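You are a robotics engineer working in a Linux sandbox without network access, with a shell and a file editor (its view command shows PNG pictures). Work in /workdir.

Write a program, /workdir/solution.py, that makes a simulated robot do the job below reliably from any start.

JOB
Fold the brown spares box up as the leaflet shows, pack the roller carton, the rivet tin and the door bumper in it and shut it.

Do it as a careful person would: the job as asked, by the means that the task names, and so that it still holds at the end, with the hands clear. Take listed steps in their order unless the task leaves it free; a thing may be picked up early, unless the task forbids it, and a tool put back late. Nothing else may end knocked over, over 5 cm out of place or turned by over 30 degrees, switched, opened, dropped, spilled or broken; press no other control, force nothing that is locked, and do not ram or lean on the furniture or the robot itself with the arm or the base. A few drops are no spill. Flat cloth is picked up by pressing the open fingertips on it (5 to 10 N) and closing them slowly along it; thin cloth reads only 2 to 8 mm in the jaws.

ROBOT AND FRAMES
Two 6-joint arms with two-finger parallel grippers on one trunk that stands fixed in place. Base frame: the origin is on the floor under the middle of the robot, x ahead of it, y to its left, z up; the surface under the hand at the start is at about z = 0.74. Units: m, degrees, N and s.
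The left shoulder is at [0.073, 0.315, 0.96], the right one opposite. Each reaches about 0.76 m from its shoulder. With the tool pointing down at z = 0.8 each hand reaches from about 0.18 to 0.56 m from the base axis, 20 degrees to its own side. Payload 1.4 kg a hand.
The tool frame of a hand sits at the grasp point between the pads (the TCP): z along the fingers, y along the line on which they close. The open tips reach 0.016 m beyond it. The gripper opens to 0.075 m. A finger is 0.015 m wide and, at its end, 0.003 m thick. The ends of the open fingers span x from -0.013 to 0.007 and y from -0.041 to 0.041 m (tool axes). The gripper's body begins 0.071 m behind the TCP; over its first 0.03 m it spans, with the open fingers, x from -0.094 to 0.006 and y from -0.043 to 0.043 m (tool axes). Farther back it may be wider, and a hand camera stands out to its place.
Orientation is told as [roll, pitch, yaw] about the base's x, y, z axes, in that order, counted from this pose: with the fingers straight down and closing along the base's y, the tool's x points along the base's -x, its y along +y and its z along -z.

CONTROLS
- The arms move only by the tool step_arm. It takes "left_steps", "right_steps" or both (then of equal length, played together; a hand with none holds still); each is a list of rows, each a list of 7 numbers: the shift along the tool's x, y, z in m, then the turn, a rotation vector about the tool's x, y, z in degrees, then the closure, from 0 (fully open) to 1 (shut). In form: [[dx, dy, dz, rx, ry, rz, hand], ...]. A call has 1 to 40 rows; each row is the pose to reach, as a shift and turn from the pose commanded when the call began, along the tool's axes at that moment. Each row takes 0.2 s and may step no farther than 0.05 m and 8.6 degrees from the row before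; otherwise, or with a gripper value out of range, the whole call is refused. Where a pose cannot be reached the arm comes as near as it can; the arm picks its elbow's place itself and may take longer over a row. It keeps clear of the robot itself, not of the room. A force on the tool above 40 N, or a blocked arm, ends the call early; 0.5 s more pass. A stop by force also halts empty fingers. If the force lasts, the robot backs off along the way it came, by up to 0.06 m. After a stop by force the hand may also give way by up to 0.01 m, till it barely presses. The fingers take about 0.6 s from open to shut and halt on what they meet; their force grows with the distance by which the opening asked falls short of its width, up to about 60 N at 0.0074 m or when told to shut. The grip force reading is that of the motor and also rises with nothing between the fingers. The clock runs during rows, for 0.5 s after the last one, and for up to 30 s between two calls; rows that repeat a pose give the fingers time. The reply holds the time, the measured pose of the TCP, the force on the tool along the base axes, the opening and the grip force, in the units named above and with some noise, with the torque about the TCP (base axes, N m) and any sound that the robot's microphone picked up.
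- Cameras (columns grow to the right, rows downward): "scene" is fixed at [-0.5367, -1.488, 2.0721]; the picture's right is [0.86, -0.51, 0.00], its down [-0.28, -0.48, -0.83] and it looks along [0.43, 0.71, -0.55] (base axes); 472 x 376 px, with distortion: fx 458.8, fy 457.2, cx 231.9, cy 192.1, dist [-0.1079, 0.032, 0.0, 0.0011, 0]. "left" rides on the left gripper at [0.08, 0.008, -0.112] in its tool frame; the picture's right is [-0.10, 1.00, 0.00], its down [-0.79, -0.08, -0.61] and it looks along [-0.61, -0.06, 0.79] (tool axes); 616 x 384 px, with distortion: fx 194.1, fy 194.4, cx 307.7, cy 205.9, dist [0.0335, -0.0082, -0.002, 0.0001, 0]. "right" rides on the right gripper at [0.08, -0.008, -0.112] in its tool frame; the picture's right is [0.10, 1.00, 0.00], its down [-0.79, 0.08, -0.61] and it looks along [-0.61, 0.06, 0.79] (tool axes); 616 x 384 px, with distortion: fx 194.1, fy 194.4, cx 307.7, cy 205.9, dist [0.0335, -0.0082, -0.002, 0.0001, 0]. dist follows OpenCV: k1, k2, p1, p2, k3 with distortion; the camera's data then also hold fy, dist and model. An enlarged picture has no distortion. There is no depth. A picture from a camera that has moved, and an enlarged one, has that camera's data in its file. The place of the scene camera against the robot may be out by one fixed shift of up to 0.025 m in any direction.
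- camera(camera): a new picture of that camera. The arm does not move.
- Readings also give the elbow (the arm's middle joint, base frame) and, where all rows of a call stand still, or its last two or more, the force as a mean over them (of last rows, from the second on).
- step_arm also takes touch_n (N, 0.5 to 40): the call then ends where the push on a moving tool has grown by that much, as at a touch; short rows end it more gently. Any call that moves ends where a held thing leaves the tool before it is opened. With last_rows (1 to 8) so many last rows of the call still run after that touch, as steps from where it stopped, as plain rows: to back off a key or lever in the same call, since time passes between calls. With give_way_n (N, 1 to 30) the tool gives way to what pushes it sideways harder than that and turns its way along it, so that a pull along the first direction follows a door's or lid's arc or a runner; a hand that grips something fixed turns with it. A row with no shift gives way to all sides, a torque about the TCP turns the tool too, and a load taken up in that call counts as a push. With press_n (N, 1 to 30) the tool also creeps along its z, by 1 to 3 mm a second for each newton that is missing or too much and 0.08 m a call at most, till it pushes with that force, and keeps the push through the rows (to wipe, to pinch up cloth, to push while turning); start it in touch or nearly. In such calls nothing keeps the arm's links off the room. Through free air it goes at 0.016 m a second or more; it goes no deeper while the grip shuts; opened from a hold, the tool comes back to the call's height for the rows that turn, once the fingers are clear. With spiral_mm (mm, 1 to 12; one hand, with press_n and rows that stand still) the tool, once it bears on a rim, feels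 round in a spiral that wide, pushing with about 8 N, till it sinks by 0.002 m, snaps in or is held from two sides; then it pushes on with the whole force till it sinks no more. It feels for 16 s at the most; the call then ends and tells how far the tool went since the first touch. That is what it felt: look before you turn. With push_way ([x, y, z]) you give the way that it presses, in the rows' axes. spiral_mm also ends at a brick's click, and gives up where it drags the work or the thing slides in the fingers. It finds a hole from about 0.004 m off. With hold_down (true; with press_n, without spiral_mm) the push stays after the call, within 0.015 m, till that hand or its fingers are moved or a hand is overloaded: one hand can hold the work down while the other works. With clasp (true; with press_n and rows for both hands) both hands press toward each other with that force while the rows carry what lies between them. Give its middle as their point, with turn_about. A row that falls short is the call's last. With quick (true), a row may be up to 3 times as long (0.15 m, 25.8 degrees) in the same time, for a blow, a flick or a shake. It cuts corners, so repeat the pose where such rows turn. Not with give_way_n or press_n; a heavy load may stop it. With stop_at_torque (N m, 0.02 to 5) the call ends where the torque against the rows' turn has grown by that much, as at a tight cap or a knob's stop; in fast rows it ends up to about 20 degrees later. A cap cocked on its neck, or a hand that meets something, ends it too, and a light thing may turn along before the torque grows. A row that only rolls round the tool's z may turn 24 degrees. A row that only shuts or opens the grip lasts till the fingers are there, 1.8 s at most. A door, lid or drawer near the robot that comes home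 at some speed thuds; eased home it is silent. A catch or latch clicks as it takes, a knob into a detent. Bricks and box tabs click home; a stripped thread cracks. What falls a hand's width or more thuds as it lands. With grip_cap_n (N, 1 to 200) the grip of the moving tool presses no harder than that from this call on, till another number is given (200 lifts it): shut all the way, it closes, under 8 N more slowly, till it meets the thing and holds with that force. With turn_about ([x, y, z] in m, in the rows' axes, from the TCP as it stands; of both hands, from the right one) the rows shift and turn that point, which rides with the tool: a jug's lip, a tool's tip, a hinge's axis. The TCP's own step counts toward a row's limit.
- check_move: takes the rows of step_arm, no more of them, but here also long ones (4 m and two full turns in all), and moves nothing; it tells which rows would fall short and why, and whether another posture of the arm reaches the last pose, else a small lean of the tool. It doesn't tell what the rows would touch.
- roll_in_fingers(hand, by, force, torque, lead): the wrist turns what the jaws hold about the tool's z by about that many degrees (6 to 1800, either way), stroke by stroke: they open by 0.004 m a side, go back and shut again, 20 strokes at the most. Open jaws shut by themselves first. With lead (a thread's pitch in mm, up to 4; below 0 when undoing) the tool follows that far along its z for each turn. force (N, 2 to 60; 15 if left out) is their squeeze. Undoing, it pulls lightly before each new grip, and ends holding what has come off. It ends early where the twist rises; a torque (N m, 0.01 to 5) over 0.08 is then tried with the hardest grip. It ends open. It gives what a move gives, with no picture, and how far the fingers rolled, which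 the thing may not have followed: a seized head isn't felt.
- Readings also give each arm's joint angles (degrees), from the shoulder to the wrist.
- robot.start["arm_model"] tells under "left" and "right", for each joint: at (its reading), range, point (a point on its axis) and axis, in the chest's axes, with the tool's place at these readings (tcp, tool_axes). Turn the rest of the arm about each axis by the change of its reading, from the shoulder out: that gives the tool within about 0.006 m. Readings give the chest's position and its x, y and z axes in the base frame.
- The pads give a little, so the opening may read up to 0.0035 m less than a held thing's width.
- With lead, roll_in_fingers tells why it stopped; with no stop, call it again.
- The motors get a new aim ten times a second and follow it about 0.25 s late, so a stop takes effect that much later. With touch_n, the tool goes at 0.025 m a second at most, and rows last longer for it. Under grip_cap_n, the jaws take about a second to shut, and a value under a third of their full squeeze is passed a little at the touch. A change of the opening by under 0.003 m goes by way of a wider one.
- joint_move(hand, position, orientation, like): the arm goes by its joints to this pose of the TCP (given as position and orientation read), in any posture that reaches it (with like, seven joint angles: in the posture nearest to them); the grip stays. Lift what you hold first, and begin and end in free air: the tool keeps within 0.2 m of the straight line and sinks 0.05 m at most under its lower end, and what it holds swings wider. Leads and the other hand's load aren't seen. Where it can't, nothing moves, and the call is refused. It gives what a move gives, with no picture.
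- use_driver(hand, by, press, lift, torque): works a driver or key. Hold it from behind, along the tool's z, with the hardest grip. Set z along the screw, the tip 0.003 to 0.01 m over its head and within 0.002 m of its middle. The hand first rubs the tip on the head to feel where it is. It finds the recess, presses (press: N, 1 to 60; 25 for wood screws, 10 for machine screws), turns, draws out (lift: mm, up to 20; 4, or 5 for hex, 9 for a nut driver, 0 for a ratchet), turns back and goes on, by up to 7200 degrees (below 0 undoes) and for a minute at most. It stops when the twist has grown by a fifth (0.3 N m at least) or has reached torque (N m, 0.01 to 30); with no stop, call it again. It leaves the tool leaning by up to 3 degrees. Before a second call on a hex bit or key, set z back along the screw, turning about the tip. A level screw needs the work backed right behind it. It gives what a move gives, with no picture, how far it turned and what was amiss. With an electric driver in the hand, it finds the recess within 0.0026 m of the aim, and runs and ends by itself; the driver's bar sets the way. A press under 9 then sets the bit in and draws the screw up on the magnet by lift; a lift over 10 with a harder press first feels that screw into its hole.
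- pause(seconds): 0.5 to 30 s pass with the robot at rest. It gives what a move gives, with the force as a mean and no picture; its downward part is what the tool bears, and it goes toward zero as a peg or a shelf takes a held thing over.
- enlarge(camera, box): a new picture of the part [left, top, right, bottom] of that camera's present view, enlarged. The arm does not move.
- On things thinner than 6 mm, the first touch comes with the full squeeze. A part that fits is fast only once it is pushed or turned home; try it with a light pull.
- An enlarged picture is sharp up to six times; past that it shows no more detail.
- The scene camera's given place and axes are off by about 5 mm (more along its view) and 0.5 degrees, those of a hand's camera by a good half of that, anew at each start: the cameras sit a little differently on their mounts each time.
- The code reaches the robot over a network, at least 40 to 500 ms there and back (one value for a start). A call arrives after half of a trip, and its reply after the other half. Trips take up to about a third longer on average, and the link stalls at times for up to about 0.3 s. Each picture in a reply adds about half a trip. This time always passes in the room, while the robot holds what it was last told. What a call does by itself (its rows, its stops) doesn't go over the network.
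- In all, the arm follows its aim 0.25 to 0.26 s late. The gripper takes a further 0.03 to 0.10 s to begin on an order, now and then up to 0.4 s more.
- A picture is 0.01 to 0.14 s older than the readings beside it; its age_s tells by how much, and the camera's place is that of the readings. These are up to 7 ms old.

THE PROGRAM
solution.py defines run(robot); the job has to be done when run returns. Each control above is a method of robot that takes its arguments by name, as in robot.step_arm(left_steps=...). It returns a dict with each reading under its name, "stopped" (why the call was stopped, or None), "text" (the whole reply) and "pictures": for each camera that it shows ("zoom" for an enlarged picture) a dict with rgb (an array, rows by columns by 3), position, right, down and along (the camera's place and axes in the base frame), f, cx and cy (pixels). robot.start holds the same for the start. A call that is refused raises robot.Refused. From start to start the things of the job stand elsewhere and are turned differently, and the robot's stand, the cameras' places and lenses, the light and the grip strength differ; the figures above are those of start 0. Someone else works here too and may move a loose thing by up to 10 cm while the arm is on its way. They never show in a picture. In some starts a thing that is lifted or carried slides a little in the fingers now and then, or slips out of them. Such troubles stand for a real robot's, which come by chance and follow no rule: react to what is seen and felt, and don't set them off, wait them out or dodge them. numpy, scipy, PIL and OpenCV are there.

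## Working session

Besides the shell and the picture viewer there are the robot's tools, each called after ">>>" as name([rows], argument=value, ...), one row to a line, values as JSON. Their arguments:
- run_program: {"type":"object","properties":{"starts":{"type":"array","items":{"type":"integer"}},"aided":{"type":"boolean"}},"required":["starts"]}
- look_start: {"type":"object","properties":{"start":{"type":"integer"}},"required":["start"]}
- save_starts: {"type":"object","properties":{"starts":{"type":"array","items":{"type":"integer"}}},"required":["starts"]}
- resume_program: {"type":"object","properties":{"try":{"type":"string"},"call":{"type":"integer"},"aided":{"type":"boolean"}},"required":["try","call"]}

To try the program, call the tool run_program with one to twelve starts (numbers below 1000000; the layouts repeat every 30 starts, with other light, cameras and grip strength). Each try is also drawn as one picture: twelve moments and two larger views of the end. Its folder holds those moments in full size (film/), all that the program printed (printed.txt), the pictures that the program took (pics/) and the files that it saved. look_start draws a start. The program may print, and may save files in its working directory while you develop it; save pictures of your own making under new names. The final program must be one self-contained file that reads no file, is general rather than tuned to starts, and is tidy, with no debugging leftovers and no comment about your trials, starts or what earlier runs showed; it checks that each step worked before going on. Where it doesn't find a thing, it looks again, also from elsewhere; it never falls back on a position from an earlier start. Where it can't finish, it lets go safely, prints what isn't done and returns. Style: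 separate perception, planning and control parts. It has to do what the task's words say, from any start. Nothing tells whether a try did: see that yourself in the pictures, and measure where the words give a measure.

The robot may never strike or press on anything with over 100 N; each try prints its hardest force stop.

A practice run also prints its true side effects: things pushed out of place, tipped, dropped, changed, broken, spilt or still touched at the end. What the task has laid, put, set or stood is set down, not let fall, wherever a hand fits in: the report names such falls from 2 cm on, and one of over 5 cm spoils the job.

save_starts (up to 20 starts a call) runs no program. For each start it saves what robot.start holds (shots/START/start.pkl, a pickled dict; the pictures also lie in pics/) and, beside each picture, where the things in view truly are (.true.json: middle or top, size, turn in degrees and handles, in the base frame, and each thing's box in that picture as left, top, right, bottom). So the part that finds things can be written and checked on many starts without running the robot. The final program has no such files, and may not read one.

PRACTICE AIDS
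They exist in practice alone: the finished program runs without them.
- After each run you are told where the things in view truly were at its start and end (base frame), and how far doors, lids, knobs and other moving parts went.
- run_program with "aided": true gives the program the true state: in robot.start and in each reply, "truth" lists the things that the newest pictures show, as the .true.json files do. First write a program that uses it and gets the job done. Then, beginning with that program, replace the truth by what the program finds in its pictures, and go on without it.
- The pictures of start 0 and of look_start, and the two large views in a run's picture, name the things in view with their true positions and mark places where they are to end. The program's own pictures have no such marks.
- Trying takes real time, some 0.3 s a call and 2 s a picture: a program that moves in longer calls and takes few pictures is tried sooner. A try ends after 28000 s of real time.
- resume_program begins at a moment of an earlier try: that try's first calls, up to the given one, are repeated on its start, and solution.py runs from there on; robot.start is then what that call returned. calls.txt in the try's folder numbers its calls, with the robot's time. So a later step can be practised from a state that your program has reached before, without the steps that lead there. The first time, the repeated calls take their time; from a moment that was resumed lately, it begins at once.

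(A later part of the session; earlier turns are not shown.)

```bash
cd /workdir && cat src/f_task.py
```

```text
from e_control import *  # build: drop
from contextlib import suppress
from functools import partial

# ======================================================================================
# The task: looking around
# ======================================================================================

# Places and attitudes from which the left hand looks; the right one uses their mirror images.
HIGH_LOOKS = [((0.31, 0.33, 1.0), (10, 12, 0)), ((0.34, 0.17, 0.99), (-50, 0, 0))]
FURTHER_LOOKS = [((0.3, 0.13, 0.97), (0, 0, 0)), ((0.42, 0.45, 0.98), (40, 0, 0)),
                 ((0.45, 0.2, 0.98), (0, 0, 0)), ((0.3, 0.25, 0.98), (60, 10, 0))]
LOW_LOOKS = [((0.33, 0.1, 0.93), (0, 0, 0)), ((0.36, 0.07, 0.86), (-90, 0, 15)),
             ((0.42, 0.02, 0.85), (-130, 0, 15)), ((0.33, -0.03, 0.83), (-20, -20, 20)),
             ((0.28, 0.07, 0.81), (-60, 5, 0))]


class Scout:
    """Takes the pictures that keep the world up to date."""

    def __init__(self, rig):
        self.rig, self.world = rig, rig.world

    def _views_from(self, looks, hands=HANDS):
        """Pictures from those of the looks for which there is room."""
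        def job(hand, place, liked):
            side = np.sign(ARM_BASE[hand][1])
            there = inverse(self.world.box) @ pose(np.multiply(place, [1, side, 1]))
            return Job(hand, lambda turn: [[Step(there @ pose(rotation=turn), FULL_OPENING)]],
                       attitudes(np.multiply(liked, [side, 1, side])))

        for look in looks:
            with suppress(Trouble):
                self.rig.get_ready(*(job(hand, *look) for hand in hands))
                yield from [self.rig.view(hand) for hand in hands]

    def _lid_is_to_the_left(self):
        """All moves are laid out for a box with its lid to the right."""
        for view in itertools.chain(map(self.rig.view, HANDS), self._views_from(HIGH_LOOKS + FURTHER_LOOKS)):
            fit, blank = find_blank(view, view.told)
            if fit > 0.5:
                return blank[1, 1] < 0
        raise Trouble("the flat box is not in sight")

    def get_bearings(self):
        """Find the cameras' mounts, the blank, the table, the arms' errors and the things."""
        world, rig = self.world, self.rig
        if self._lid_is_to_the_left():
            rig.use_mirror()
        views = [rig.view(hand) for hand in HANDS]
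        told = {view.hand: inverse(rig.arms[view.hand].reading) @ view.told for view in views}
        views += self._views_from(HIGH_LOOKS)
        for hand in HANDS:
            mounts = [find_mount(view, told[hand]) for view in views if view.hand == hand]
            world.mount[hand] = max(mounts, key=lambda mount: mount[1])[0]
        if not fit_blank(world, views):
            views += self._views_from(FURTHER_LOOKS)
            if not fit_blank(world, views):
                raise Trouble("the flat box is not in sight")
        for hand in HANDS:
            world.cast[hand] = colour_cast(world, [view for view in views if view.hand == hand])
        for view in views:
            view.rgb /= world.cast[view.hand]
        world.room = Room(world, views)
        self._note_things(views, world.things)
        for hand in HANDS:
            for view in self._views_from(LOW_LOOKS, [hand]):
                world.observe(view)
        world.room = Room(world, views)
        self.survey()

    def _note_things(self, views, things):
        """Take each thing's place from its best sighting. Gives those that were not seen."""
        canvases, unseen = [self.world.canvas(view) for view in views], []
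        for thing in things:
            seen = [sighting for canvas in canvases for sighting in sightings(self.world, canvas, thing)]
            if seen:
                best = max(seen, key=lambda sighting: sighting.merit)
                thing.frame, thing.size = best.frame, best.size
                self.rig.robot.sighted(thing, best)  # build: drop
            else:
                unseen.append(thing)
        return unseen

    def survey(self, *creases):
        """Look for the box and all things from above."""
        views = list(self._views_from(HIGH_LOOKS))
        if not fit_box(self.world, views[::-1], creases, spread=0.07):
            raise Trouble("the box cannot be made out")
        unseen = self._note_things(views, [thing for thing in self.world.things if not thing.packed])
        for look in FURTHER_LOOKS:
            unseen = unseen and self._note_things(list(self._views_from([look])), unseen)
        for thing in unseen:
            thing.frame = None

    def inspect(self, *creases):
        """See where the box lies and how these creases stand. Surprises are checked from above."""
        expected = self.world.angles
        found = fit_box(self.world, [self.rig.view(hand) for hand in HANDS], creases)
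        if not found or any(abs(self.world.angles[crease] - expected[crease]) > 14 for crease in creases):
            self.survey(*creases)

    def aim(self, *hands):
        """Just before a touch: see exactly how the box lies against these hands."""
        self.world.loosen_box(2 * MM, 0.7)
        for hand in hands:
            agreeing = self.world.observe(self.rig.view(hand))
            if agreeing is not None and agreeing < 0.45:
                raise Trouble("the box is not as it was")

    def aim_at(self, hand, thing):
        """Just before a grasp: see exactly where the thing lies."""
        view = self.rig.view(hand)
        self.world.observe(view)
        if self._note_things([view], [thing]):
            raise Trouble(f"the {thing.name} is not where it was")


# ======================================================================================
# The task: moving and packing things
# ======================================================================================


class Worker:
    """Tries a piece of work until the pictures show it done."""

    def __init__(self, scout):
        self.scout, self.rig, self.world = scout, scout.rig, scout.world
        self.left, self.right = self.rig.arms.values()

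    def insist(self, what, attempt, done, creases=(), tries=4):
        for _ in range(tries):
            if done():
                return
            try:
                self.rig.robot.mark(what)  # build: drop
                attempt()
            except Trouble as trouble:
                print(f"{what}: {trouble}")
                self.rig.let_go()
                self.scout.survey(*creases)
        if not done():
            raise Trouble(f"{what} did not work")

    def workplace(self, station):
        x, y, spare = station
        return pose([min(x, self.world.room.foot - spare), y, TABLE_Z])


# Where the hands reach each part of the box best: its x and y, and the room it needs ahead.
TRAY, NEAR_SIDE = (0.362, -0.02, 0.18), (0.387, -0.02, 0.15)
LID, NEAR_WING = (0.372, 0.075, 0.18), (0.383, 0.075, 0.15)


class Packer(Worker):

    def make_room(self):
        """Set each thing down near the left hand and out of the way of the folding."""
        workplace = self.workplace(TRAY)

        def aside(thing):
            return (thing.frame is not None and from_left_arm(thing.frame) < 0.55
                    and work_zone_gaps(self.world.box, workplace, thing.balls(thing.frame)).min() > 4 * MM)

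        def set_aside(thing):
            self._move(thing, lambda: [("left", parking_places(self.world, thing, workplace)),
                                       ("right", handover_places(self.world))])

        for thing in self.world.things:
            self.insist(f"moving the {thing.name} aside", partial(set_aside, thing), partial(aside, thing), tries=7)

    def pack(self, thing):
        def ways():
            slots = packing_places(self.world, thing)
            return [("left", slots), ("left", parking_places(self.world, thing, self.world.box)),
                    ("right", slots)]

        def attempt():
            self._move(thing, ways)
            thing.packed = thing.in_slot(self.world.box)

        self.insist(f"packing the {thing.name}", attempt, lambda: thing.packed, tries=7)

    def _move(self, thing, ways):
        """Take a thing away in the first of the ways (hand, goals) for which there is room."""
        if thing.frame is None:
            raise Trouble("it is not in sight")
        for number, (hand, goals) in enumerate(ways()):
            try:
                move = plan_carry(self.world, hand, thing, goals)
            except Trouble:
                continue
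            for _ in range(4):
                self.rig.stand_by(**{hand: move})
                before = move[0][0].within(self.world.box).tool
                self.scout.aim_at(hand, thing)
                move = plan_carry(self.world, hand, thing, ways()[number][1], like=before)
                shift, turn = difference(before, self.world.box @ move[0][0].tool)
                if shift < 12 * MM and turn < 15:
                    return self._carry(hand, thing, move)
        raise Trouble("no hand can take it")

    def _carry(self, hand, thing, move):
        above, take, across, lower, leave = move
        arm, rig = self.rig.arms[hand], self.rig
        arm.squeeze = 25
        rig.follow(**{hand: above + take}).play(carrying=True)
        if np.abs(thing.size - 1 * MM - arm.opening).min() > 6 * MM:
            raise Trouble("the grip missed")
        try:
            rig.follow(**{hand: across + lower}).play(carrying=True)
        except Trouble:
            if arm.opening > 15 * MM:
                rig.set_down(arm)
            raise
        rig.follow(**{hand: leave}).play()
        self.scout.aim_at(hand, thing)


# ======================================================================================
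# The task: folding and shutting the box
# ======================================================================================


class Edge:
    """How an outer panel is folded: pinched up by one hand, then pushed over while the other holds."""

    def __init__(self, hand, station, pinch, push=None, holder=None, enough=None):
        self.hand, self.station, self.enough = hand, station, enough
        self.pinch, self.push, self.holder = pinch, push, holder


# pinch: attitude, angle, place along the crease; push: the same, force, opening; holder: attitude, spot
EDGES = {
    "inner": Edge("left", TRAY, pinch=((0, -3, 0), 44, 0)),
    "side+": Edge("right", TRAY, pinch=((90, 0, -6), 29, -30), push=((75, -8, -25), 140, 5, 4, 0),
                  holder=((-90, -18, 8), (-55, 35)), enough=73),
    "side-": Edge("left", NEAR_SIDE, pinch=((-90, 0, 10), 30, 30), push=((-87, -6, 30), 140, 15, 4, 60 * MM),
                  holder=((10, -3, -18), (30, -55)), enough=73),
    "wing+": Edge("right", LID, pinch=((90, 0, -5), 32, -16), push=((72, -6, -30), 154, -10, 3.6, 0),
                  holder=((-115, -15, 5), (-50, -165)), enough=84),
    "wing-": Edge("right", NEAR_WING, pinch=((90, 0, -10), 32, -16), push=((88, -6, -34), 154, -25, 3.6, 60 * MM),
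                  holder=((0, -5, 12), (20, -145)), enough=84),
    "flap": Edge("right", LID, pinch=((0, -3, 0), 34, 0), push=((0, -5, -42), 118, 0, 4.2, 0),
                 holder=((0, -15, 15), (0, -170)), enough=58),
}
FRONT, BACK = ("front", "top", "inner"), ("back", "lid", "flap")
LOCKED = {"front": 90, "top": 80, "inner": 99, "side+": 88, "side-": 88, "front ear+": 90, "front ear-": 90}


class Folder(Worker):

    def __init__(self, scout, packer):
        super().__init__(scout)
        self.packer, self.pinched = packer, set()

    def _begin(self, *jobs):
        moves = self.rig.get_ready(*jobs)
        self.scout.aim(*(job.hand for job in jobs))
        return moves

    def _holder(self, worker, liked, spot, weight=18):
        return Job(other_hand(worker), partial(hold, spot, weight), attitudes(liked))

    def bring_box(self, station):
        """Slide the box to where the hands reach it best."""
        goal = self.workplace(station)

        def there():
            shift, turn = difference(self.world.box, goal)
            return shift < 12 * MM and turn < 4

        def drag():
            if station is TRAY:
                self.packer.make_room()
            flat = self.world.angles["side+"] < 30
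            moves = self._begin(self._holder("right", (-60, -10, 15), (0, 95 if flat else 0), 7),
                                self._holder("left", (40, -10, -10), (0, -195), 7))
            self.rig.follow(left=moves[0][1], right=moves[1][1]).play()
            self.rig.slide(self.world.box, goal)
            for arm in (self.left, self.right):
                arm.line(arm.tool).lift(0.07)
            self.rig.play()
            self.scout.inspect()

        self.insist("sliding the box", drag, there)

    def pinch_up(self, crease):
        edge = EDGES[crease]
        arm, (liked, top, along) = self.rig.arms[edge.hand], edge.pinch
        squeezes = itertools.cycle((14, 18, 12))

        def attempt():
            self.bring_box(edge.station)
            leaning_along = attitudes(liked, (0, *4 * np.abs(PANELS[crease].axis[:2])))
            (_, catch, lift, leave), = self._begin(Job(edge.hand, partial(pinch, crease, top, along), leaning_along))
            arm.squeeze = next(squeezes)
            self.rig.follow(**{edge.hand: catch}).play()
            self.rig.follow(**{edge.hand: lift}).play()
            held = arm.opening > 40 * MM
            self.rig.follow(**{edge.hand: leave}).play()
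            self.world.expect(crease, 11 if held else 5, 4)
            self.scout.inspect(crease)
            if held or self.world.angles[crease] > 8:
                self.pinched.add(crease)

        self.insist(f"lifting the edge of the {crease}", attempt, lambda: crease in self.pinched, [crease], 6)

    def fold_over(self, crease):
        edge = EDGES[crease]
        arm, holder = self.rig.arms[edge.hand], self.rig.arms[other_hand(edge.hand)]
        liked, top, along, force, opening = edge.push
        turns = attitudes(liked, (0, 0, 8) if opening else (10, 10, 10))

        def attempt():
            self.pinch_up(crease)
            self.bring_box(edge.station)
            pushing_over = partial(push_over, crease, self.world.angles[crease], top, along, force, opening)
            (_, press), (_, over, back) = self._begin(self._holder(edge.hand, *edge.holder),
                                                      Job(edge.hand, pushing_over, turns))
            self.rig.follow(**{holder.hand: press}).play()
            self.rig.follow(**{edge.hand: over})
            holder.brace(arm.wait(5), 18)
            self.rig.play()
            for seconds in (1.5, 4):
                arm.catch_up().wait(round(seconds / ROW))
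                self.rig.play()
            self.rig.follow(**{edge.hand: back})
            holder.brace(arm, 18).lift(0.07)
            self.rig.play()
            self.world.expect(crease, rest_angle(top), 3)
            self.scout.inspect(crease)
            if self.world.angles[crease] < 8:
                self.pinched.discard(crease)

        self.insist(f"folding the {crease}", attempt, lambda: self.world.angles[crease] > edge.enough, [crease])

    def fold_ear(self, side, end):
        crease, hand = ear_name(side, end), HANDS[end < 0]
        top, enough = (135, 70) if end > 0 else (152, 82)

        def attempt():
            self.bring_box(TRAY)
            angles, holder = self.world.angles, self.rig.arms[other_hand(hand)]
            twist = partial(twist_ear, side, end, angles[PANELS[crease].parent], angles[crease], top, 30 * (side < 0))
            (_, press), (_, swing, back) = self._begin(
                self._holder(hand, (10 * end, -10, -15 * end), (0, -165 if end > 0 else 100), 12),
                Job(hand, twist, attitudes((-90 * side * end, 0, 13 * end), (0, 0, 12))))
            self.rig.follow(**{holder.hand: press}).play()
            self.rig.follow(**{hand: swing + back}).play()
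            holder.lift(0.07)
            self.rig.play()
            self.world.expect(crease, rest_angle(top), 3)
            self.world.expect(PANELS[crease].parent, 80, 3)
            self.scout.inspect(crease)

        self.insist(f"folding the {crease}", attempt, lambda: self.world.angles[crease] > enough, [crease])

    def lock_front(self):
        """Raise the front wall and lock the inner wall in its slots."""
        rig, left, right = self.rig, self.left, self.right

        def bearing(side, meanwhile):
            ear, angles = ear_name(side, -1), self.world.angles
            move_for = partial(bear_on_ear, side, angles[PANELS[ear].parent], angles[ear])
            return choose_moves(self.world, Job("right", move_for, (-8, -4, -12, 0, -16, 4, 8)),
                                Job("left", list, [[meanwhile]]))[0]

        def attempt():
            self.bring_box(TRAY)
            floor, front = hold((-10, -35), 16, attitude(0, -12, -22)), roll_front(self.world.angles)
            far, near = bearing(1, front[1][-1:]), bearing(-1, front[2])
            rig.stand_by(right=floor, left=front)
            self.scout.aim(*HANDS)
            rig.follow(right=floor[1]).play()
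            rig.follow(left=front[1])
            right.brace(left, 16)
            rig.play()
            left.confirm(12 * MM, "the finger slipped on the wall")
            right.lift(0.07, [0, -0.2, 1])
            rig.follow(right=far[0] + far[1] + far[2] + near[1]).play()
            rig.follow(left=front[2])
            right.brace(left, 14)
            rig.play()
            rig.follow(right=near[2] + near[3] + [Step(tip_at((-40, -170, 110), attitude(40, -8, -15)))]).play()
            rig.follow(left=front[3]).play()
            for left.squeeze in (30, 30, 35, 35, 40, 25, 20):
                rig.follow(left=front[4]).play()
                clicked = "click" in rig.text
                if clicked:
                    break
            rig.follow(left=front[5]).play()
            if clicked:
                for crease, angle in LOCKED.items():
                    self.world.expect(crease, angle, 3)
            self.scout.inspect(*FRONT)

        def locked():
            angles = self.world.angles
            return angles["front"] > 80 and angles["top"] + angles["inner"] > 155

        self.insist("locking the front wall", attempt, locked, FRONT)

    def raise_back(self):
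        def attempt():
            angles = self.world.angles
            low = angles["back"] < 14
            if low:
                self.bring_box(LID)
            floor = hold((0, 5), 13, attitude(0, -10, 33))
            _, up, down = back = lift_by_flap(angles) if low else raise_back(angles)
            self.rig.stand_by(left=floor, right=back)
            self.scout.aim(*HANDS)
            self.rig.follow(left=floor[1]).play()
            self.right.squeeze = 20
            self.rig.follow(right=up + down)
            self.left.brace(self.right, 13).lift(0.08)
            self.rig.play()
            for crease, angle in zip(BACK, (20, 2, angles["flap"]) if low else (46, 11, angles["flap"])):
                self.world.expect(crease, angle, 3)
            self.scout.inspect("back", "lid")

        self.insist("raising the back wall", attempt, lambda: self.world.angles["back"] > 36, BACK, tries=6)

    def shut(self):
        rig, world = self.rig, self.world

        def lid_down():
            return world.angles["back"] + world.angles["lid"] - 90

        def begin(steps):
            rig.stand_by(**{hand: [steps[hand]] for hand in HANDS})
            self.scout.aim(*HANDS)

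        def attempt():
            if lid_down() > 70:
                begin(over_lid())
            else:
                ready, swing = swing_lid(world.angles)
                tuck, leave = tuck_flap(world.angles["flap"])
                begin(ready)
                rig.follow(**swing).play()
                self.right.confirm(14 * MM, "the lid did not come down")
                rig.follow(**tuck).play()
                self.left.confirm(10 * MM, "the flap did not go behind the front wall")
                rig.follow(**leave)
            down, away = press_lid()
            rig.follow(**down)
            self.left.wait(40)
            rig.play()
            rig.follow(**away).play()
            for crease, angle in zip(BACK, (88, 94, 86)):
                world.expect(crease, angle, 2)
            self.scout.survey("back", "lid")

        self.insist("shutting the lid", attempt, lambda: world.angles["back"] > 78 and lid_down() > 85, BACK)


def stages(rig):
    """The pieces of the job in their order, each with its name."""
    scout = Scout(rig)
    packer = Packer(scout)
    folder = Folder(scout, packer)
    return [
        ("find the box", scout.get_bearings),
        ("clear room for folding", packer.make_room),
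        ("lift the front edge", partial(folder.pinch_up, "inner")),
        *[("fold the sides", partial(folder.fold_over, crease)) for crease in ("side+", "side-")],
        *[("fold the ears", partial(folder.fold_ear, side, end)) for end in (-1, 1) for side in (1, -1)],
        ("lock the front wall", folder.lock_front),
        *[("fold the lid's wings and flap", partial(folder.fold_over, crease))
          for crease in ("wing+", "wing-", "flap")],
        ("raise the back wall", folder.raise_back),
        *[(f"pack the {thing.name}", partial(packer.pack, thing)) for thing in rig.world.things],
        ("shut the box", folder.shut),
    ]


def run(robot):
    rig = Rig(robot, World(things_to_pack()))
    left_to_do = stages(rig)
    try:
        while left_to_do:
            left_to_do[0][1]()
            left_to_do.pop(0)
        print("The box is folded, packed and shut.")
    except Trouble as trouble:
        print(f"Stopped: {trouble}. Not done: {', '.join(dict(left_to_do))}.")
        rig.let_go()
    with suppress(Trouble):
        rig.stand_by()
```

```bash
cd /workdir && cat src/d_moves.py && cat stub.sh && cat solution.py && cat lg.sh
```

```text
from d_plan import *  # build: drop

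# ======================================================================================
# Planning: the moves. Each is a list of phases in the box's frame, and begins with a phase
# of one step in free air. Places are in mm here.
# ======================================================================================

TIP_CORNERS = mm(*[(x, y, 0) for x in (6, -5) for y in (-2, 2)])
WIDTH = {"inner": 49.7, "side": 52.5, "flap": 45.0, "wing": 45.0}


def tip_at(place, turn):
    """The tool's pose with the fingertips over a place and about as low as it."""
    return pose(mm(*place) - turn @ TIP - Z * 0.7 * (TIP_CORNERS @ turn[2]).min(), turn)


def touch_down(at, opening, weight):
    """Steps that land softly on at(0), coming from at(height), and then bear down."""
    return [Step(at(12), opening, speed=0.08), Step(at(6), opening, speed=0.03),
            Step(at(0), opening, speed=0.016), Step(at(0), opening, -3 * Z, 0.016),
            Step(at(0), opening, -weight * Z, 0.04)]


def hold(spot, weight, turn):
    """Bear down on a panel that lies flat."""
    def at(height):
        return tip_at((*spot, BOARD / MM + height), turn)

    return [[Step(at(70))], touch_down(at, 0.0, weight)]


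def pinch(crease, top, along, turn):
    """Lift a flat edge: one finger stands inside the crease, the other one draws the edge up."""
    panel, width = PANELS[crease], WIDTH[crease.strip("+-")]
    inset = 11 if crease == "inner" else 14
    stand = panel.pivot / MM + np.abs(panel.axis) * along - panel.outward * inset + Z * 1.4
    wide, weight = (inset + width + 9) * MM, -20 * Z

    def at(angle, opening=None, height=0):
        span = panel.outward * (inset + width * cos(angle)) + Z * (width * sin(angle) - BOARD / MM)
        span = unit(span) * opening / MM if opening else span
        slope = heading([span @ panel.outward, span[2]])
        return tip_at(stand + span / 2 + Z * height, rot(panel.axis * slope) @ turn)

    catch = touch_down(lambda height: at(0, wide, height), wide, 20) + [Step(at(0), 0, weight, 0.03, dwell=1)]
    lift = [Step(at(angle), 0, weight, 0.05, {crease: angle}) for angle in np.linspace(0, top, 8)[1:]]
    leave = [Step(at(top, wide), wide, weight, 0.03, dwell=0.2), Step(at(top, wide, 2), wide, speed=0.08),
             Step(at(top, wide, 20), wide), Step(at(0.3 * top, wide, 50), wide)]
    return [[Step(at(0, wide, 30), wide)], catch, lift[:-1] + [lift[-1].held_for(0.6)], leave]


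def rest_angle(top):
    """The angle to which a crease springs back after it was held at this one."""
    return 0.63 * (top - 10)


def push_over(crease, start, top, along, force, opening, turn):
    """Fold a panel whose edge is off the table, and ease it back. An open hand uses its outer finger."""
    panel, width = PANELS[crease], WIDTH[crease.strip("+-")]
    hinge = panel.pivot / MM + np.abs(panel.axis) * along
    taper, thickness = (0, 1.4) if opening else (10, 4.4)
    finger = heading([-turn[:, 2] @ panel.outward, -turn[2, 2]]) + taper
    to_middle = pose(-turn[:, 1] * np.sign(turn[:, 1] @ panel.outward) * opening / 2)

    def spoke(angle):
        return panel.outward * cos(angle) + Z * sin(angle)

    def at(angle, back=0, up=0):
        face = max(angle, finger)
        place = hinge + width * spoke(angle) - 12 * spoke(face) - thickness * spoke(face + 90)
        return to_middle @ tip_at(np.maximum(place, [-np.inf, -np.inf, 0.5]) + panel.outward * back + Z * up, turn)

    def push(angle):
        return (np.interp(angle - start, [0, 25], [0, force]) * spoke(angle + 90)
                - np.interp(angle - finger, [-70, -45, -15, 30], [6, 3.5, 1.5, 0]) * spoke(angle))

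    rest = max(start, rest_angle(top))
    over = [Step(at(start, 16, 8), opening), Step(at(start, 16), opening, speed=0.02),
            Step(at(start), opening, push(start), 0.03)]
    over += [Step(at(angle), opening, push(angle), 0.06, {crease: angle})
             for angle in np.linspace(start, top, int(abs(top - start) / 8) + 2)[1:]]
    back = [Step(at(angle), opening, push(angle) * share, 0.08, {crease: angle})
            for angle, share in np.linspace((top, 1), (rest, 0), 7)[1:]]
    return [[Step(at(start, 16, 35), opening)], over,
            back + [Step(at(rest, 10, up), opening, angles={crease: rest}) for up in (0, 45)]]


def ear_name(side, end):
    return ("front" if end > 0 else "back") + " ear" + "+-"[side < 0]


def on_ear(side, end, wall, ear, up=0):
    """The place at which an ear is gripped, and the angles of the two creases that carry it."""
    name = ear_name(side, end)
    angles = {name: ear, PANELS[name].parent: wall}
    return apply(fold(angles)[name], mm(side * (119 + up), end * 114, 1.4)) / MM, angles


def twist_ear(side, end, wall, start, top, slack, turn):
    """Take an ear between the fingers and swing it in. The hand begins turned ahead by the slack."""
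    def step(wall, ear, opening, up=0):
        place, angles = on_ear(side, end, wall, ear, up)
        turned = rot(Y * side * 10) @ rot(Z * side * end * max(ear, slack)) @ turn
        return Step(tip_at(place, turned), opening * MM, speed=0.08, angles=angles)

    rest = rest_angle(top) - 2
    swing = [step(np.interp(ear - start, [0, 20], [wall, 80]), ear, 1.5 + 0.6 * max(0, slack - ear))
             for ear in np.linspace(start, top, int(abs(top - start) / 7) + 2)]
    back = [step(80, ear, 1.5) for ear in np.linspace(top, rest, 6)]
    return [[step(wall, start, 45, 50)], [step(wall, start, 45)] + swing + [swing[-1].held_for(5)],
            back + [step(wall, rest, 30).held_for(0.2), step(wall, rest, 30, 50)]]


def bear_on_ear(side, wall, ear, lean_x):
    """Grip a back ear and press it on the floor, which stands its side wall upright."""
    def step(wall, opening, up=0, weight=0, speed=0.08):
        place, angles = on_ear(side, -1, wall, ear)
        turn = rot(Y * side * (86 - wall)) @ attitude(side * (90 - ear), lean_x)
        return Step(tip_at(place + Z * up, turn), opening * MM, -weight * Z, speed, angles)

    return [[step(wall, 30, 50)],
            [step(wall, 30), step(wall, 0).held_for(0.6), step(92, 0, 0, 5, 0.03), step(92, 0, 0, 14, 0.05)],
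            [step(92, 0, 0, 2, 0.1), step(92, 30), step(92, 30, 5)], [step(92, 30, 60)]]


# ---- Strokes across the front and back creases. A row holds the place (y, z) of one fingertip,
# the hand's lean towards +y, its opening and the force (y, z) that it exerts. Strokes run
# along the panels, so their clearances are reckoned as if the box were flat.

FLAT = dict.fromkeys(CREASES, 0.0)


def stroke(rows, finger, leans_x=(0, 0), parts=4, speed=0.05):
    """Steps from the first row on. The finger is 1 for the one towards +y, else -1."""
    rows, steps = np.vstack([np.linspace(a, b, parts + 1)[1:] for a, b in zip(rows, rows[1:])] or rows), []
    for lean_x, (y, z, lean, opening, *push) in zip(np.linspace(*leans_x, len(rows)), rows):
        turn = attitude(0, lean_x, lean)
        place = mm(0, y, z) - turn @ (TIP + Y * finger * opening * MM / 2)
        steps.append(Step(pose(place, turn), opening * MM, (0, *push), speed, FLAT))
    return steps


def outside(panel, distance, **angles):
    """The place (y, z) on a panel's outer face at this distance from its crease."""
    flat = PANELS[panel].pivot * Y + PANELS[panel].outward * distance * MM
    return apply(fold(angles)[panel], flat)[1:] / MM


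def on_inner(front, top, inner, distance):
    place = outside("inner", distance, front=front, top=top, inner=inner)
    return place + [2 * max(0, sin(front + top + inner)), 0]


def roll_front(angles):
    """Raise the front wall, roll the inner wall over it and lever its tabs into their slots."""
    now = np.array([angles["front"], angles["top"], angles["inner"]])

    def on(front, top, inner, distance):
        return on_inner(*np.maximum((front, top, inner), now), distance)

    def astride(y, z, lean, heel, *push):
        return (y, z, lean, (heel - y) / cos(lean), *push)

    def squeezing(rows, parts):
        return [Step(step.tool, 0, step.push, step.speed, FLAT) for step in stroke(rows, -1, (-5, -5), parts)]

    upright = [(*on(70, 15, 15, 31), 25, 36, -2, -2), (*on(82, 16, 15, 31), 22, 36, -2, -1),
               astride(*on(91, 28, 26, 32), 15, 90, -2.9, -4.1), astride(*on(91, 42, 26, 32), 15, 90, -2.3, -4.7)]
    if now[0] < 20:
        edge = outside("inner", 50, **angles)
        y, z = edge[0] - 2, max(2.5, edge[1] - 10)
        entry = [(y + 13, z + 34, 42, 0, 0, 0), (y + 13, z + 6, 42, 0, 0, 0),
                 (y + 13, z, 42, 0, 0, 0), (y, z, 42, 0, -4.5, 0)]
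        rising = [(*on(10, 12, 14, 46), 42, 0, -4.5, 1), (*on(30, 15, 15, 44), 38, 0, -3, 0.5),
                  (*on(55, 15, 15, 43), 30, 36, -2, 0)]
    else:
        y, z = on(0, 0, 0, 31)
        entry = [(y + 25, z + 35, 30, 20, 0, 0), (y + 15, z + 8, 30, 20, 0, 0), (y, z, 30, 20, -1, 0)]
        rising = []
    over = [astride(*on(91, 62, 26, 33), 20, 86, -1.5, -5), astride(*on(91, 62, 26, 19), 25, 78, -4, -7),
            astride(*on(91, 66, 26, 19), 25, 80, -2, -7)]
    down = [astride(50, 45, 22, 80, -1.5, -9), astride(50, 38, 20, 80, -1.5, -10),
            astride(49, 26, 12, 79, -1.5, -7), astride(48, 14, 3, 79, -1, -4), astride(48, 8, 0, 79, 0, -2.5)]
    shut, levered = (67.5, 7, 0, 10.4, 0, -4), (67.5, 7, -9, 14, 0, -9)
    return [stroke(entry[:1], -1),
            stroke(entry[:2], -1, parts=1, speed=0.1) + stroke(entry[1:], -1, parts=1, speed=0.025)
            + stroke(entry[-1:] + rising + upright, -1),
            stroke(upright[-1:] + over, -1), stroke(over[-1:] + down, -1, (0, -5)),
            squeezing([shut], 1) + squeezing([shut, levered], 12) + squeezing([levered, shut], 5)
            + stroke([shut, (67.5, 7, 0, 11, 0, -1.5)], -1, (-5, -5), 1) * 6,
            stroke([(67, 7, 0, 12, 0, -1.5), (52, 9, 0, 42, 0, 0), (52, 90, 0, 42, 0, 0)], -1, (-5, -5))]


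def lift_by_flap(angles):
    """Grip the lid's flap and swing the lid up with it, so that the back wall leaves the table."""
    def step(back, opening=0, distance=16):
        back = max(back, angles["back"])
        lid = max(min(back, 7), angles["lid"])
        flap = angles["flap"] - np.interp(back, [20, 55], [0, 22])
        turn = rot(X * (90 - back - lid - flap)) @ attitude(0, -10 - back / 4)
        place = mm(-40, *outside("flap", distance, back=back, lid=lid, flap=flap))
        return Step(pose(place - turn @ (TIP - Y * BOARD / 2), turn), opening * MM)

    up = [step(back) for back in range(5, 56, 5)]
    return [[step(0, 30, 70)], [step(0, 30), step(0).held_for(0.8)] + up + [up[-1].held_for(5)],
            up[:4:-1] + [step(28), step(26, 30).held_for(0.4), step(26, 30, 70)]]


def on_lid(back, lid, distance, lean, opening, force=None):
    """A row that pushes the lid from behind, somewhat downward so that the box does not tip."""
    force = force or min(200 / distance, np.interp(lid, [7, 12], [1.7, 9]))
    slope = back + lid
    return (*outside("lid", distance, back=back, lid=lid), lean, opening,
            force * (sin(slope) + 0.35 * cos(slope)), force * (cos(slope) - 0.35 * sin(slope)))


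def raise_back(angles):
    """Push the lid from behind until the back wall is upright, and ease it back."""
    y, z = outside("lid", 70, **angles)
    up = [(y - 80, z - 5, -62, 0, 0, 0), (y, z, -62, 0, 0, 0), on_lid(50, 4, 70, -60, 0),
          on_lid(70, 4, 70, -50, 0), on_lid(90, 6, 70, -45, 0), on_lid(90, 12, 70, -45, 0),
          on_lid(90, 30, 70, -40, 0)]
    y, z = outside("lid", 70, back=47, lid=12)
    down = [up[-1], on_lid(70, 20, 70, -45, 0, 1), (y, z, -50, 0, 0, 0), (y - 25, z, -50, 0, 0, 0)]
    push = stroke(up, 1, (-8, -8), speed=0.07)
    return [stroke(up[:1], 1, (-8, -8)), push + [push[-1].held_for(6)], stroke(down, 1, (-8, -8), speed=0.07)]


# ---- Shutting. The hand at the back brings the lid down. The hand at the front backs up the
# front wall, tucks the flap in behind it and presses the lid home. Their steps match one by one.

AJAR = 55  # where the lid is told to stand while the flap swings over the front wall


def in_step(front, back):
    return {"left": stroke(front, -1, (-8, -8), 5, 0.07), "right": stroke(back, 1, (-8, -8), 5, 0.07)}


def astride_lid(lid, *push, gap=0):
    """A row with one finger on the lid and the other one behind the back wall."""
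    place = outside("lid", 42, back=90, lid=lid)
    span = place - [-78 - gap, 42]
    return (*place, -heading(span), np.hypot(*span), *push)


LID_AJAR = (115, 140, 45, 0, 0, 0), astride_lid(AJAR, 1, -4.5, gap=3)
LID_TUCKED = (100, 115, 42, 0, 0, 0), astride_lid(76, 1.5, -4.5)


def swing_lid(angles):
    def swung(back, lid, *rest):
        return on_lid(max(back, angles["back"]), np.clip(angles["lid"], lid, 58), *rest)

    y, z = outside("lid", 48, **angles)
    slope = angles["back"] + angles["lid"]
    swing = [swung(70, 20, 47, -48, 15, 1.6), swung(90, 30, 45, -45, 45), swung(90, 48, 43, -42, 50),
             astride_lid(AJAR, 1.5, -4.5, gap=3)]
    back = [(y - 36 * sin(slope), z + 3 - 25 * min(cos(slope), 0), -55, 0, 0, 0),
            *[(y, z, -55, 0, 0, 0)] * 2, *swing, *[LID_AJAR[1]] * 2]
    front = [(125, 80, 45, 0, 0, 0), (95, 43, 45, 0, 0, 0), (80, 43, 45, 0, 0, 0),
             *[(80, 43, 45, 0, -0.9 * row[4], 0) for row in swing], (125, 55, 50, 0, 0, 0), LID_AJAR[0]]
    return in_step(front[:1], back[:1]), in_step(front, back)


def tuck_flap(rest):
    """The finger comes down along the lid's own arc, sticks to the flap and then steers both."""
    def on_flap(lid, flap, force):
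        y, z = outside("flap", 33, back=89, lid=lid + 1, flap=flap)
        return y + 1, z, 45, 0, force * cos(lid + flap), -force * sin(lid + flap)

    front = [on_flap(50, rest, 0), on_flap(59, rest + 3, 0), on_flap(65, rest + 14, 1), on_flap(66, 92, 2.2),
             on_flap(66, 108, 3.2), on_flap(71, 105, 3.2), on_flap(75, 101, 3)]
    back = [LID_AJAR[1], LID_AJAR[1], astride_lid(AJAR + 2, 1.5, -4), astride_lid(AJAR + 5, 3, -3.5),
            astride_lid(AJAR + 7, 4, -3.5), astride_lid(68, 4, -3.5), astride_lid(76, 3.8, -4)]
    y, z = front[-1][:2]
    return (in_step([LID_AJAR[0], *front], [LID_AJAR[1], *back]),
            in_step([front[-1], (y + 18, z + 8, 45, 0, 0, 0), LID_TUCKED[0]], [back[-1], *[LID_TUCKED[1]] * 2]))


def over_lid():
    """Where the hands begin if the flap is in already."""
    return in_step([LID_TUCKED[0]], [(-55, 95, -32, 52, 0, 0)])


def press_lid():
    pressing, clear = (48, 54, 25, 0, -1, -8), (-70, 120, -25, 60, 0, 0)
    down = in_step([LID_TUCKED[0], (45, 105, 25, 0, 0, 0), (47, 66, 25, 0, 0, -1), (48, 56, 25, 0, 0, -2), pressing],
                   [LID_TUCKED[1], LID_TUCKED[1], astride_lid(84, 2, -4), astride_lid(88, 2, -4), astride_lid(88, 3.5, -4)])
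    away = in_step([pressing, *[(48, 54, 25, 0, 0, -6)] * 2, (48, 57, 25, 0, 0, 0), (60, 130, 25, 0, 0, 0)],
                   [astride_lid(88, 3.5, -4), astride_lid(88, 0, 0), clear, clear, clear])
    return down, away


# ---- Carrying things

def grasps(thing):
    """Poses of the tool in a thing's frame, each with the width gripped and how unsure it is."""
    if thing.is_round:
        ways = itertools.product([0], (0, -15, -28, -38, -45), range(0, 360, 15))
    else:
        ways = [*itertools.product([0], (0, -15, 15, -30), (0, 180)),
                *itertools.product([0], (0, -15, -30), (90, 270) * bool(thing.size[0] < 63 * MM)),
                *itertools.product((10, -10, 18, -18), (0, -20), (0, 180))]
    for roll, tilt, azimuth in ways:
        turn = rot(Z * azimuth) @ attitude(0, tilt, roll)
        middle = Z * (thing.size[2] / 2 + 2 * MM)
        width = thing.size[1 - azimuth // 90 % 2]
        unsure = (0.2 * abs(tilt) + 1.5 * abs(roll)) * MM + 0.3 * (width - thing.size[1])
        yield pose(middle - turn @ mm(-3, 0, 8), turn), width, unsure


def carry(world, thing, goal, grasp, width):
    """Take a thing to the goal, no higher above the table than it has to be."""
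    def step(frame, height, opening, speed=0.1, **rest):
        return Step(inverse(world.box) @ pose(Z * height * MM) @ frame @ grasp, opening, speed=speed, **rest)

    def clear(frame, height):
        frame = pose(Z * height * MM) @ frame
        balls = np.vstack([thing.balls(frame), hand_balls(frame @ grasp, width)])
        return min([gap_to_box(world.box, world.angles, balls)]
                   + [other.gaps(balls).min() for other in world.others(thing)]) > 12 * MM

    count = int(np.linalg.norm((goal - thing.frame)[:3, 3]) / 0.03) + 5
    frames = [blend(thing.frame, goal, share) for share in np.linspace(0, 1, count)]
    heights = [next((height for height in (14, 40, 75) if clear(frame, height)), 90) for frame in frames]
    heights = [max(heights[max(k - 1, 0):k + 2]) for k in range(count)]
    wide, ajar = min(width + 26 * MM, FULL_OPENING), min(width + 10 * MM, FULL_OPENING)
    return [[step(thing.frame, max(heights[0], 55), FULL_OPENING)],
            [step(thing.frame, 25, wide), step(thing.frame, 0, wide, 0.04, dwell=0.2),
             step(thing.frame, 0, 0, dwell=1)],
            [step(thing.frame, 8, 0, 0.04)] + [step(*place, 0) for place in zip(frames, heights)],
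            [step(goal, 14, 0, 0.06), step(goal, 0, 0, 0.016), step(goal, 0, 0, 0.016, push=-1.5 * Z, dwell=0.4)],
            [step(goal, 0, 0), step(goal, 0, ajar, dwell=0.6), step(goal, 30, ajar, 0.06), step(goal, 80, ajar)]]


def plan_carry(world, hand, thing, goals, like=None):
    """A roomy way to take a thing to one of the goals. A grasp like the given pose is preferred."""
    def room(tool, opening):
        rooms = Posture.at(world, hand, Step(tool, opening)).rooms(touching=True, handled=thing)
        return min(*rooms.values(), 20 * MM)

    takings, options = [], []
    for grasp, width, unsure in grasps(thing):
        taking = room(thing.frame @ grasp, min(width + 26 * MM, FULL_OPENING))
        unsure += 0 if like is None else 0.1 * MM * difference(like, thing.frame @ grasp)[1]
        takings += [(taking - unsure, grasp, width)] * bool(taking > 0)
    for merit, grasp, width in sorted(takings, key=lambda option: -option[0])[:16]:
        for rank, goal in enumerate(goals):
            leaving = room(goal @ grasp, width + 10 * MM)
            options += [(merit + leaving - 2 * MM * rank / len(goals), goal, grasp, width)] * bool(leaving > 0)
    options.sort(key=lambda option: -option[0])
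    job = Job(hand, lambda option: carry(world, thing, *option[1:]), options[:20], thing)
    return choose_moves(world, job, wanted=3 * MM)[0]


WORK_ZONE = mm([(-178, -335, 0), (178, 140, 50)], [(-100, 0, 0), (100, 196, 50)], [(-25, -400, 0), (55, 240, 50)])


def work_zone_gaps(start, goal, balls):
    """To all that the box sweeps on its way to the goal, and to the room for folding it there."""
    swept = [(blend(start, goal, share), block) for share in np.linspace(0, 1, 5) for block in PANEL_BLOCKS]
    flat = balls * [1, 1, 0, 1] + [0, 0, TABLE_Z, 0]
    return np.min([gaps_to_block(carried(inverse(frame), flat), block)
                   for frame, block in swept + [(goal, block) for block in WORK_ZONE]], 0)


def from_left_arm(frame):
    return np.linalg.norm(frame[:2, 3] - ARM_BASE["left"][:2])


def parking_places(world, thing, workplace):
    """Places for a thing near the left hand and out of the way, the roomiest first."""
    room = world.room
    frames = [pose([x, y, TABLE_Z], rot(Z * yaw)) for x in np.arange(0.27, 0.62, 0.015)
              for y in np.arange(0.1, 0.45, 0.015) for yaw in (0, 90)]
    balls = np.array([thing.balls(frame) for frame in frames])
    flat = balls.reshape(-1, 4)
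    gaps = [work_zone_gaps(world.box, workplace, flat), room.gaps(flat) - 50 * MM,
            flat[:, 0] - room.near - 5 * MM, room.left - flat[:, 1] - 15 * MM]
    gaps += [other.gaps(flat) - 15 * MM for other in world.others(thing)]
    reach = np.array([from_left_arm(frame) for frame in frames])
    merits = np.minimum(np.min(gaps, 0).reshape(balls.shape[:2]).min(1), 30 * MM) - 0.6 * (reach - 0.36) ** 2 - (reach > 0.53)
    return [frames[k] @ pose(rotation=rot(Z * yaw)) for k in np.argsort(-merits)[:3]
            for yaw in (range(0, 360, 60) if thing.is_round else (0, 180))]


def handover_places(world):
    """A place on the flat blank that both hands reach."""
    spot = np.clip(apply(inverse(world.box), [0.35, 0, 0]), mm(-50, -220, 2.8), mm(50, 130, 2.8))
    return [world.box @ pose(spot, rot(Z * yaw)) for yaw in (0, 180, 45, 225, 90, 270)]


def packing_places(world, thing):
    return [world.box @ pose(thing.slot, rot(Z * yaw)) for yaw in range(0, 360, 15 if thing.is_round else 180)]
#!/bin/bash
# stub.sh [args of go]  -> dev stub in solution.py
printf "import sys\nsys.path.insert(0,'/workdir')\nfrom dev import go\ndef run(robot): go(robot,$1)\n" > /workdir/solution.py
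import sys
sys.path.insert(0,'/workdir')
from dev import go
def run(robot): go(robot,tries=2)
#!/bin/bash
# compact log: lg.sh RUN [from-stage [to-stage]] ; V=1 shows good pictures too
sed -n "/^## s${2:-[0-9]*} /,/^## s${3:-99} /p" /workdir/runs/$1/log.txt | { [ -n "$V" ] && cat || grep -vE 'pic .* (0\.[7-9]|1\.0)[0-9]/[0-9]+ d -?[0-5] -?[0-5] -?[0-2]$'; } | sed -E 's/^ +//; s/^pic //; s/ d 0 0 0//; s/ cpu [0-9]+//; s/ the / /g; s/; the commanded.*//; s/fit True //; s/(front|back) ear.=8[0-9].(8[7-9]|90) ?//g; s/(roller|rivet|door) //; s/ ov 0.9. sh 0.9.//;s/ z 0.75[0-9]?$//' | tr '\n' ';' | sed 's/;## /\n/g'; echo
```

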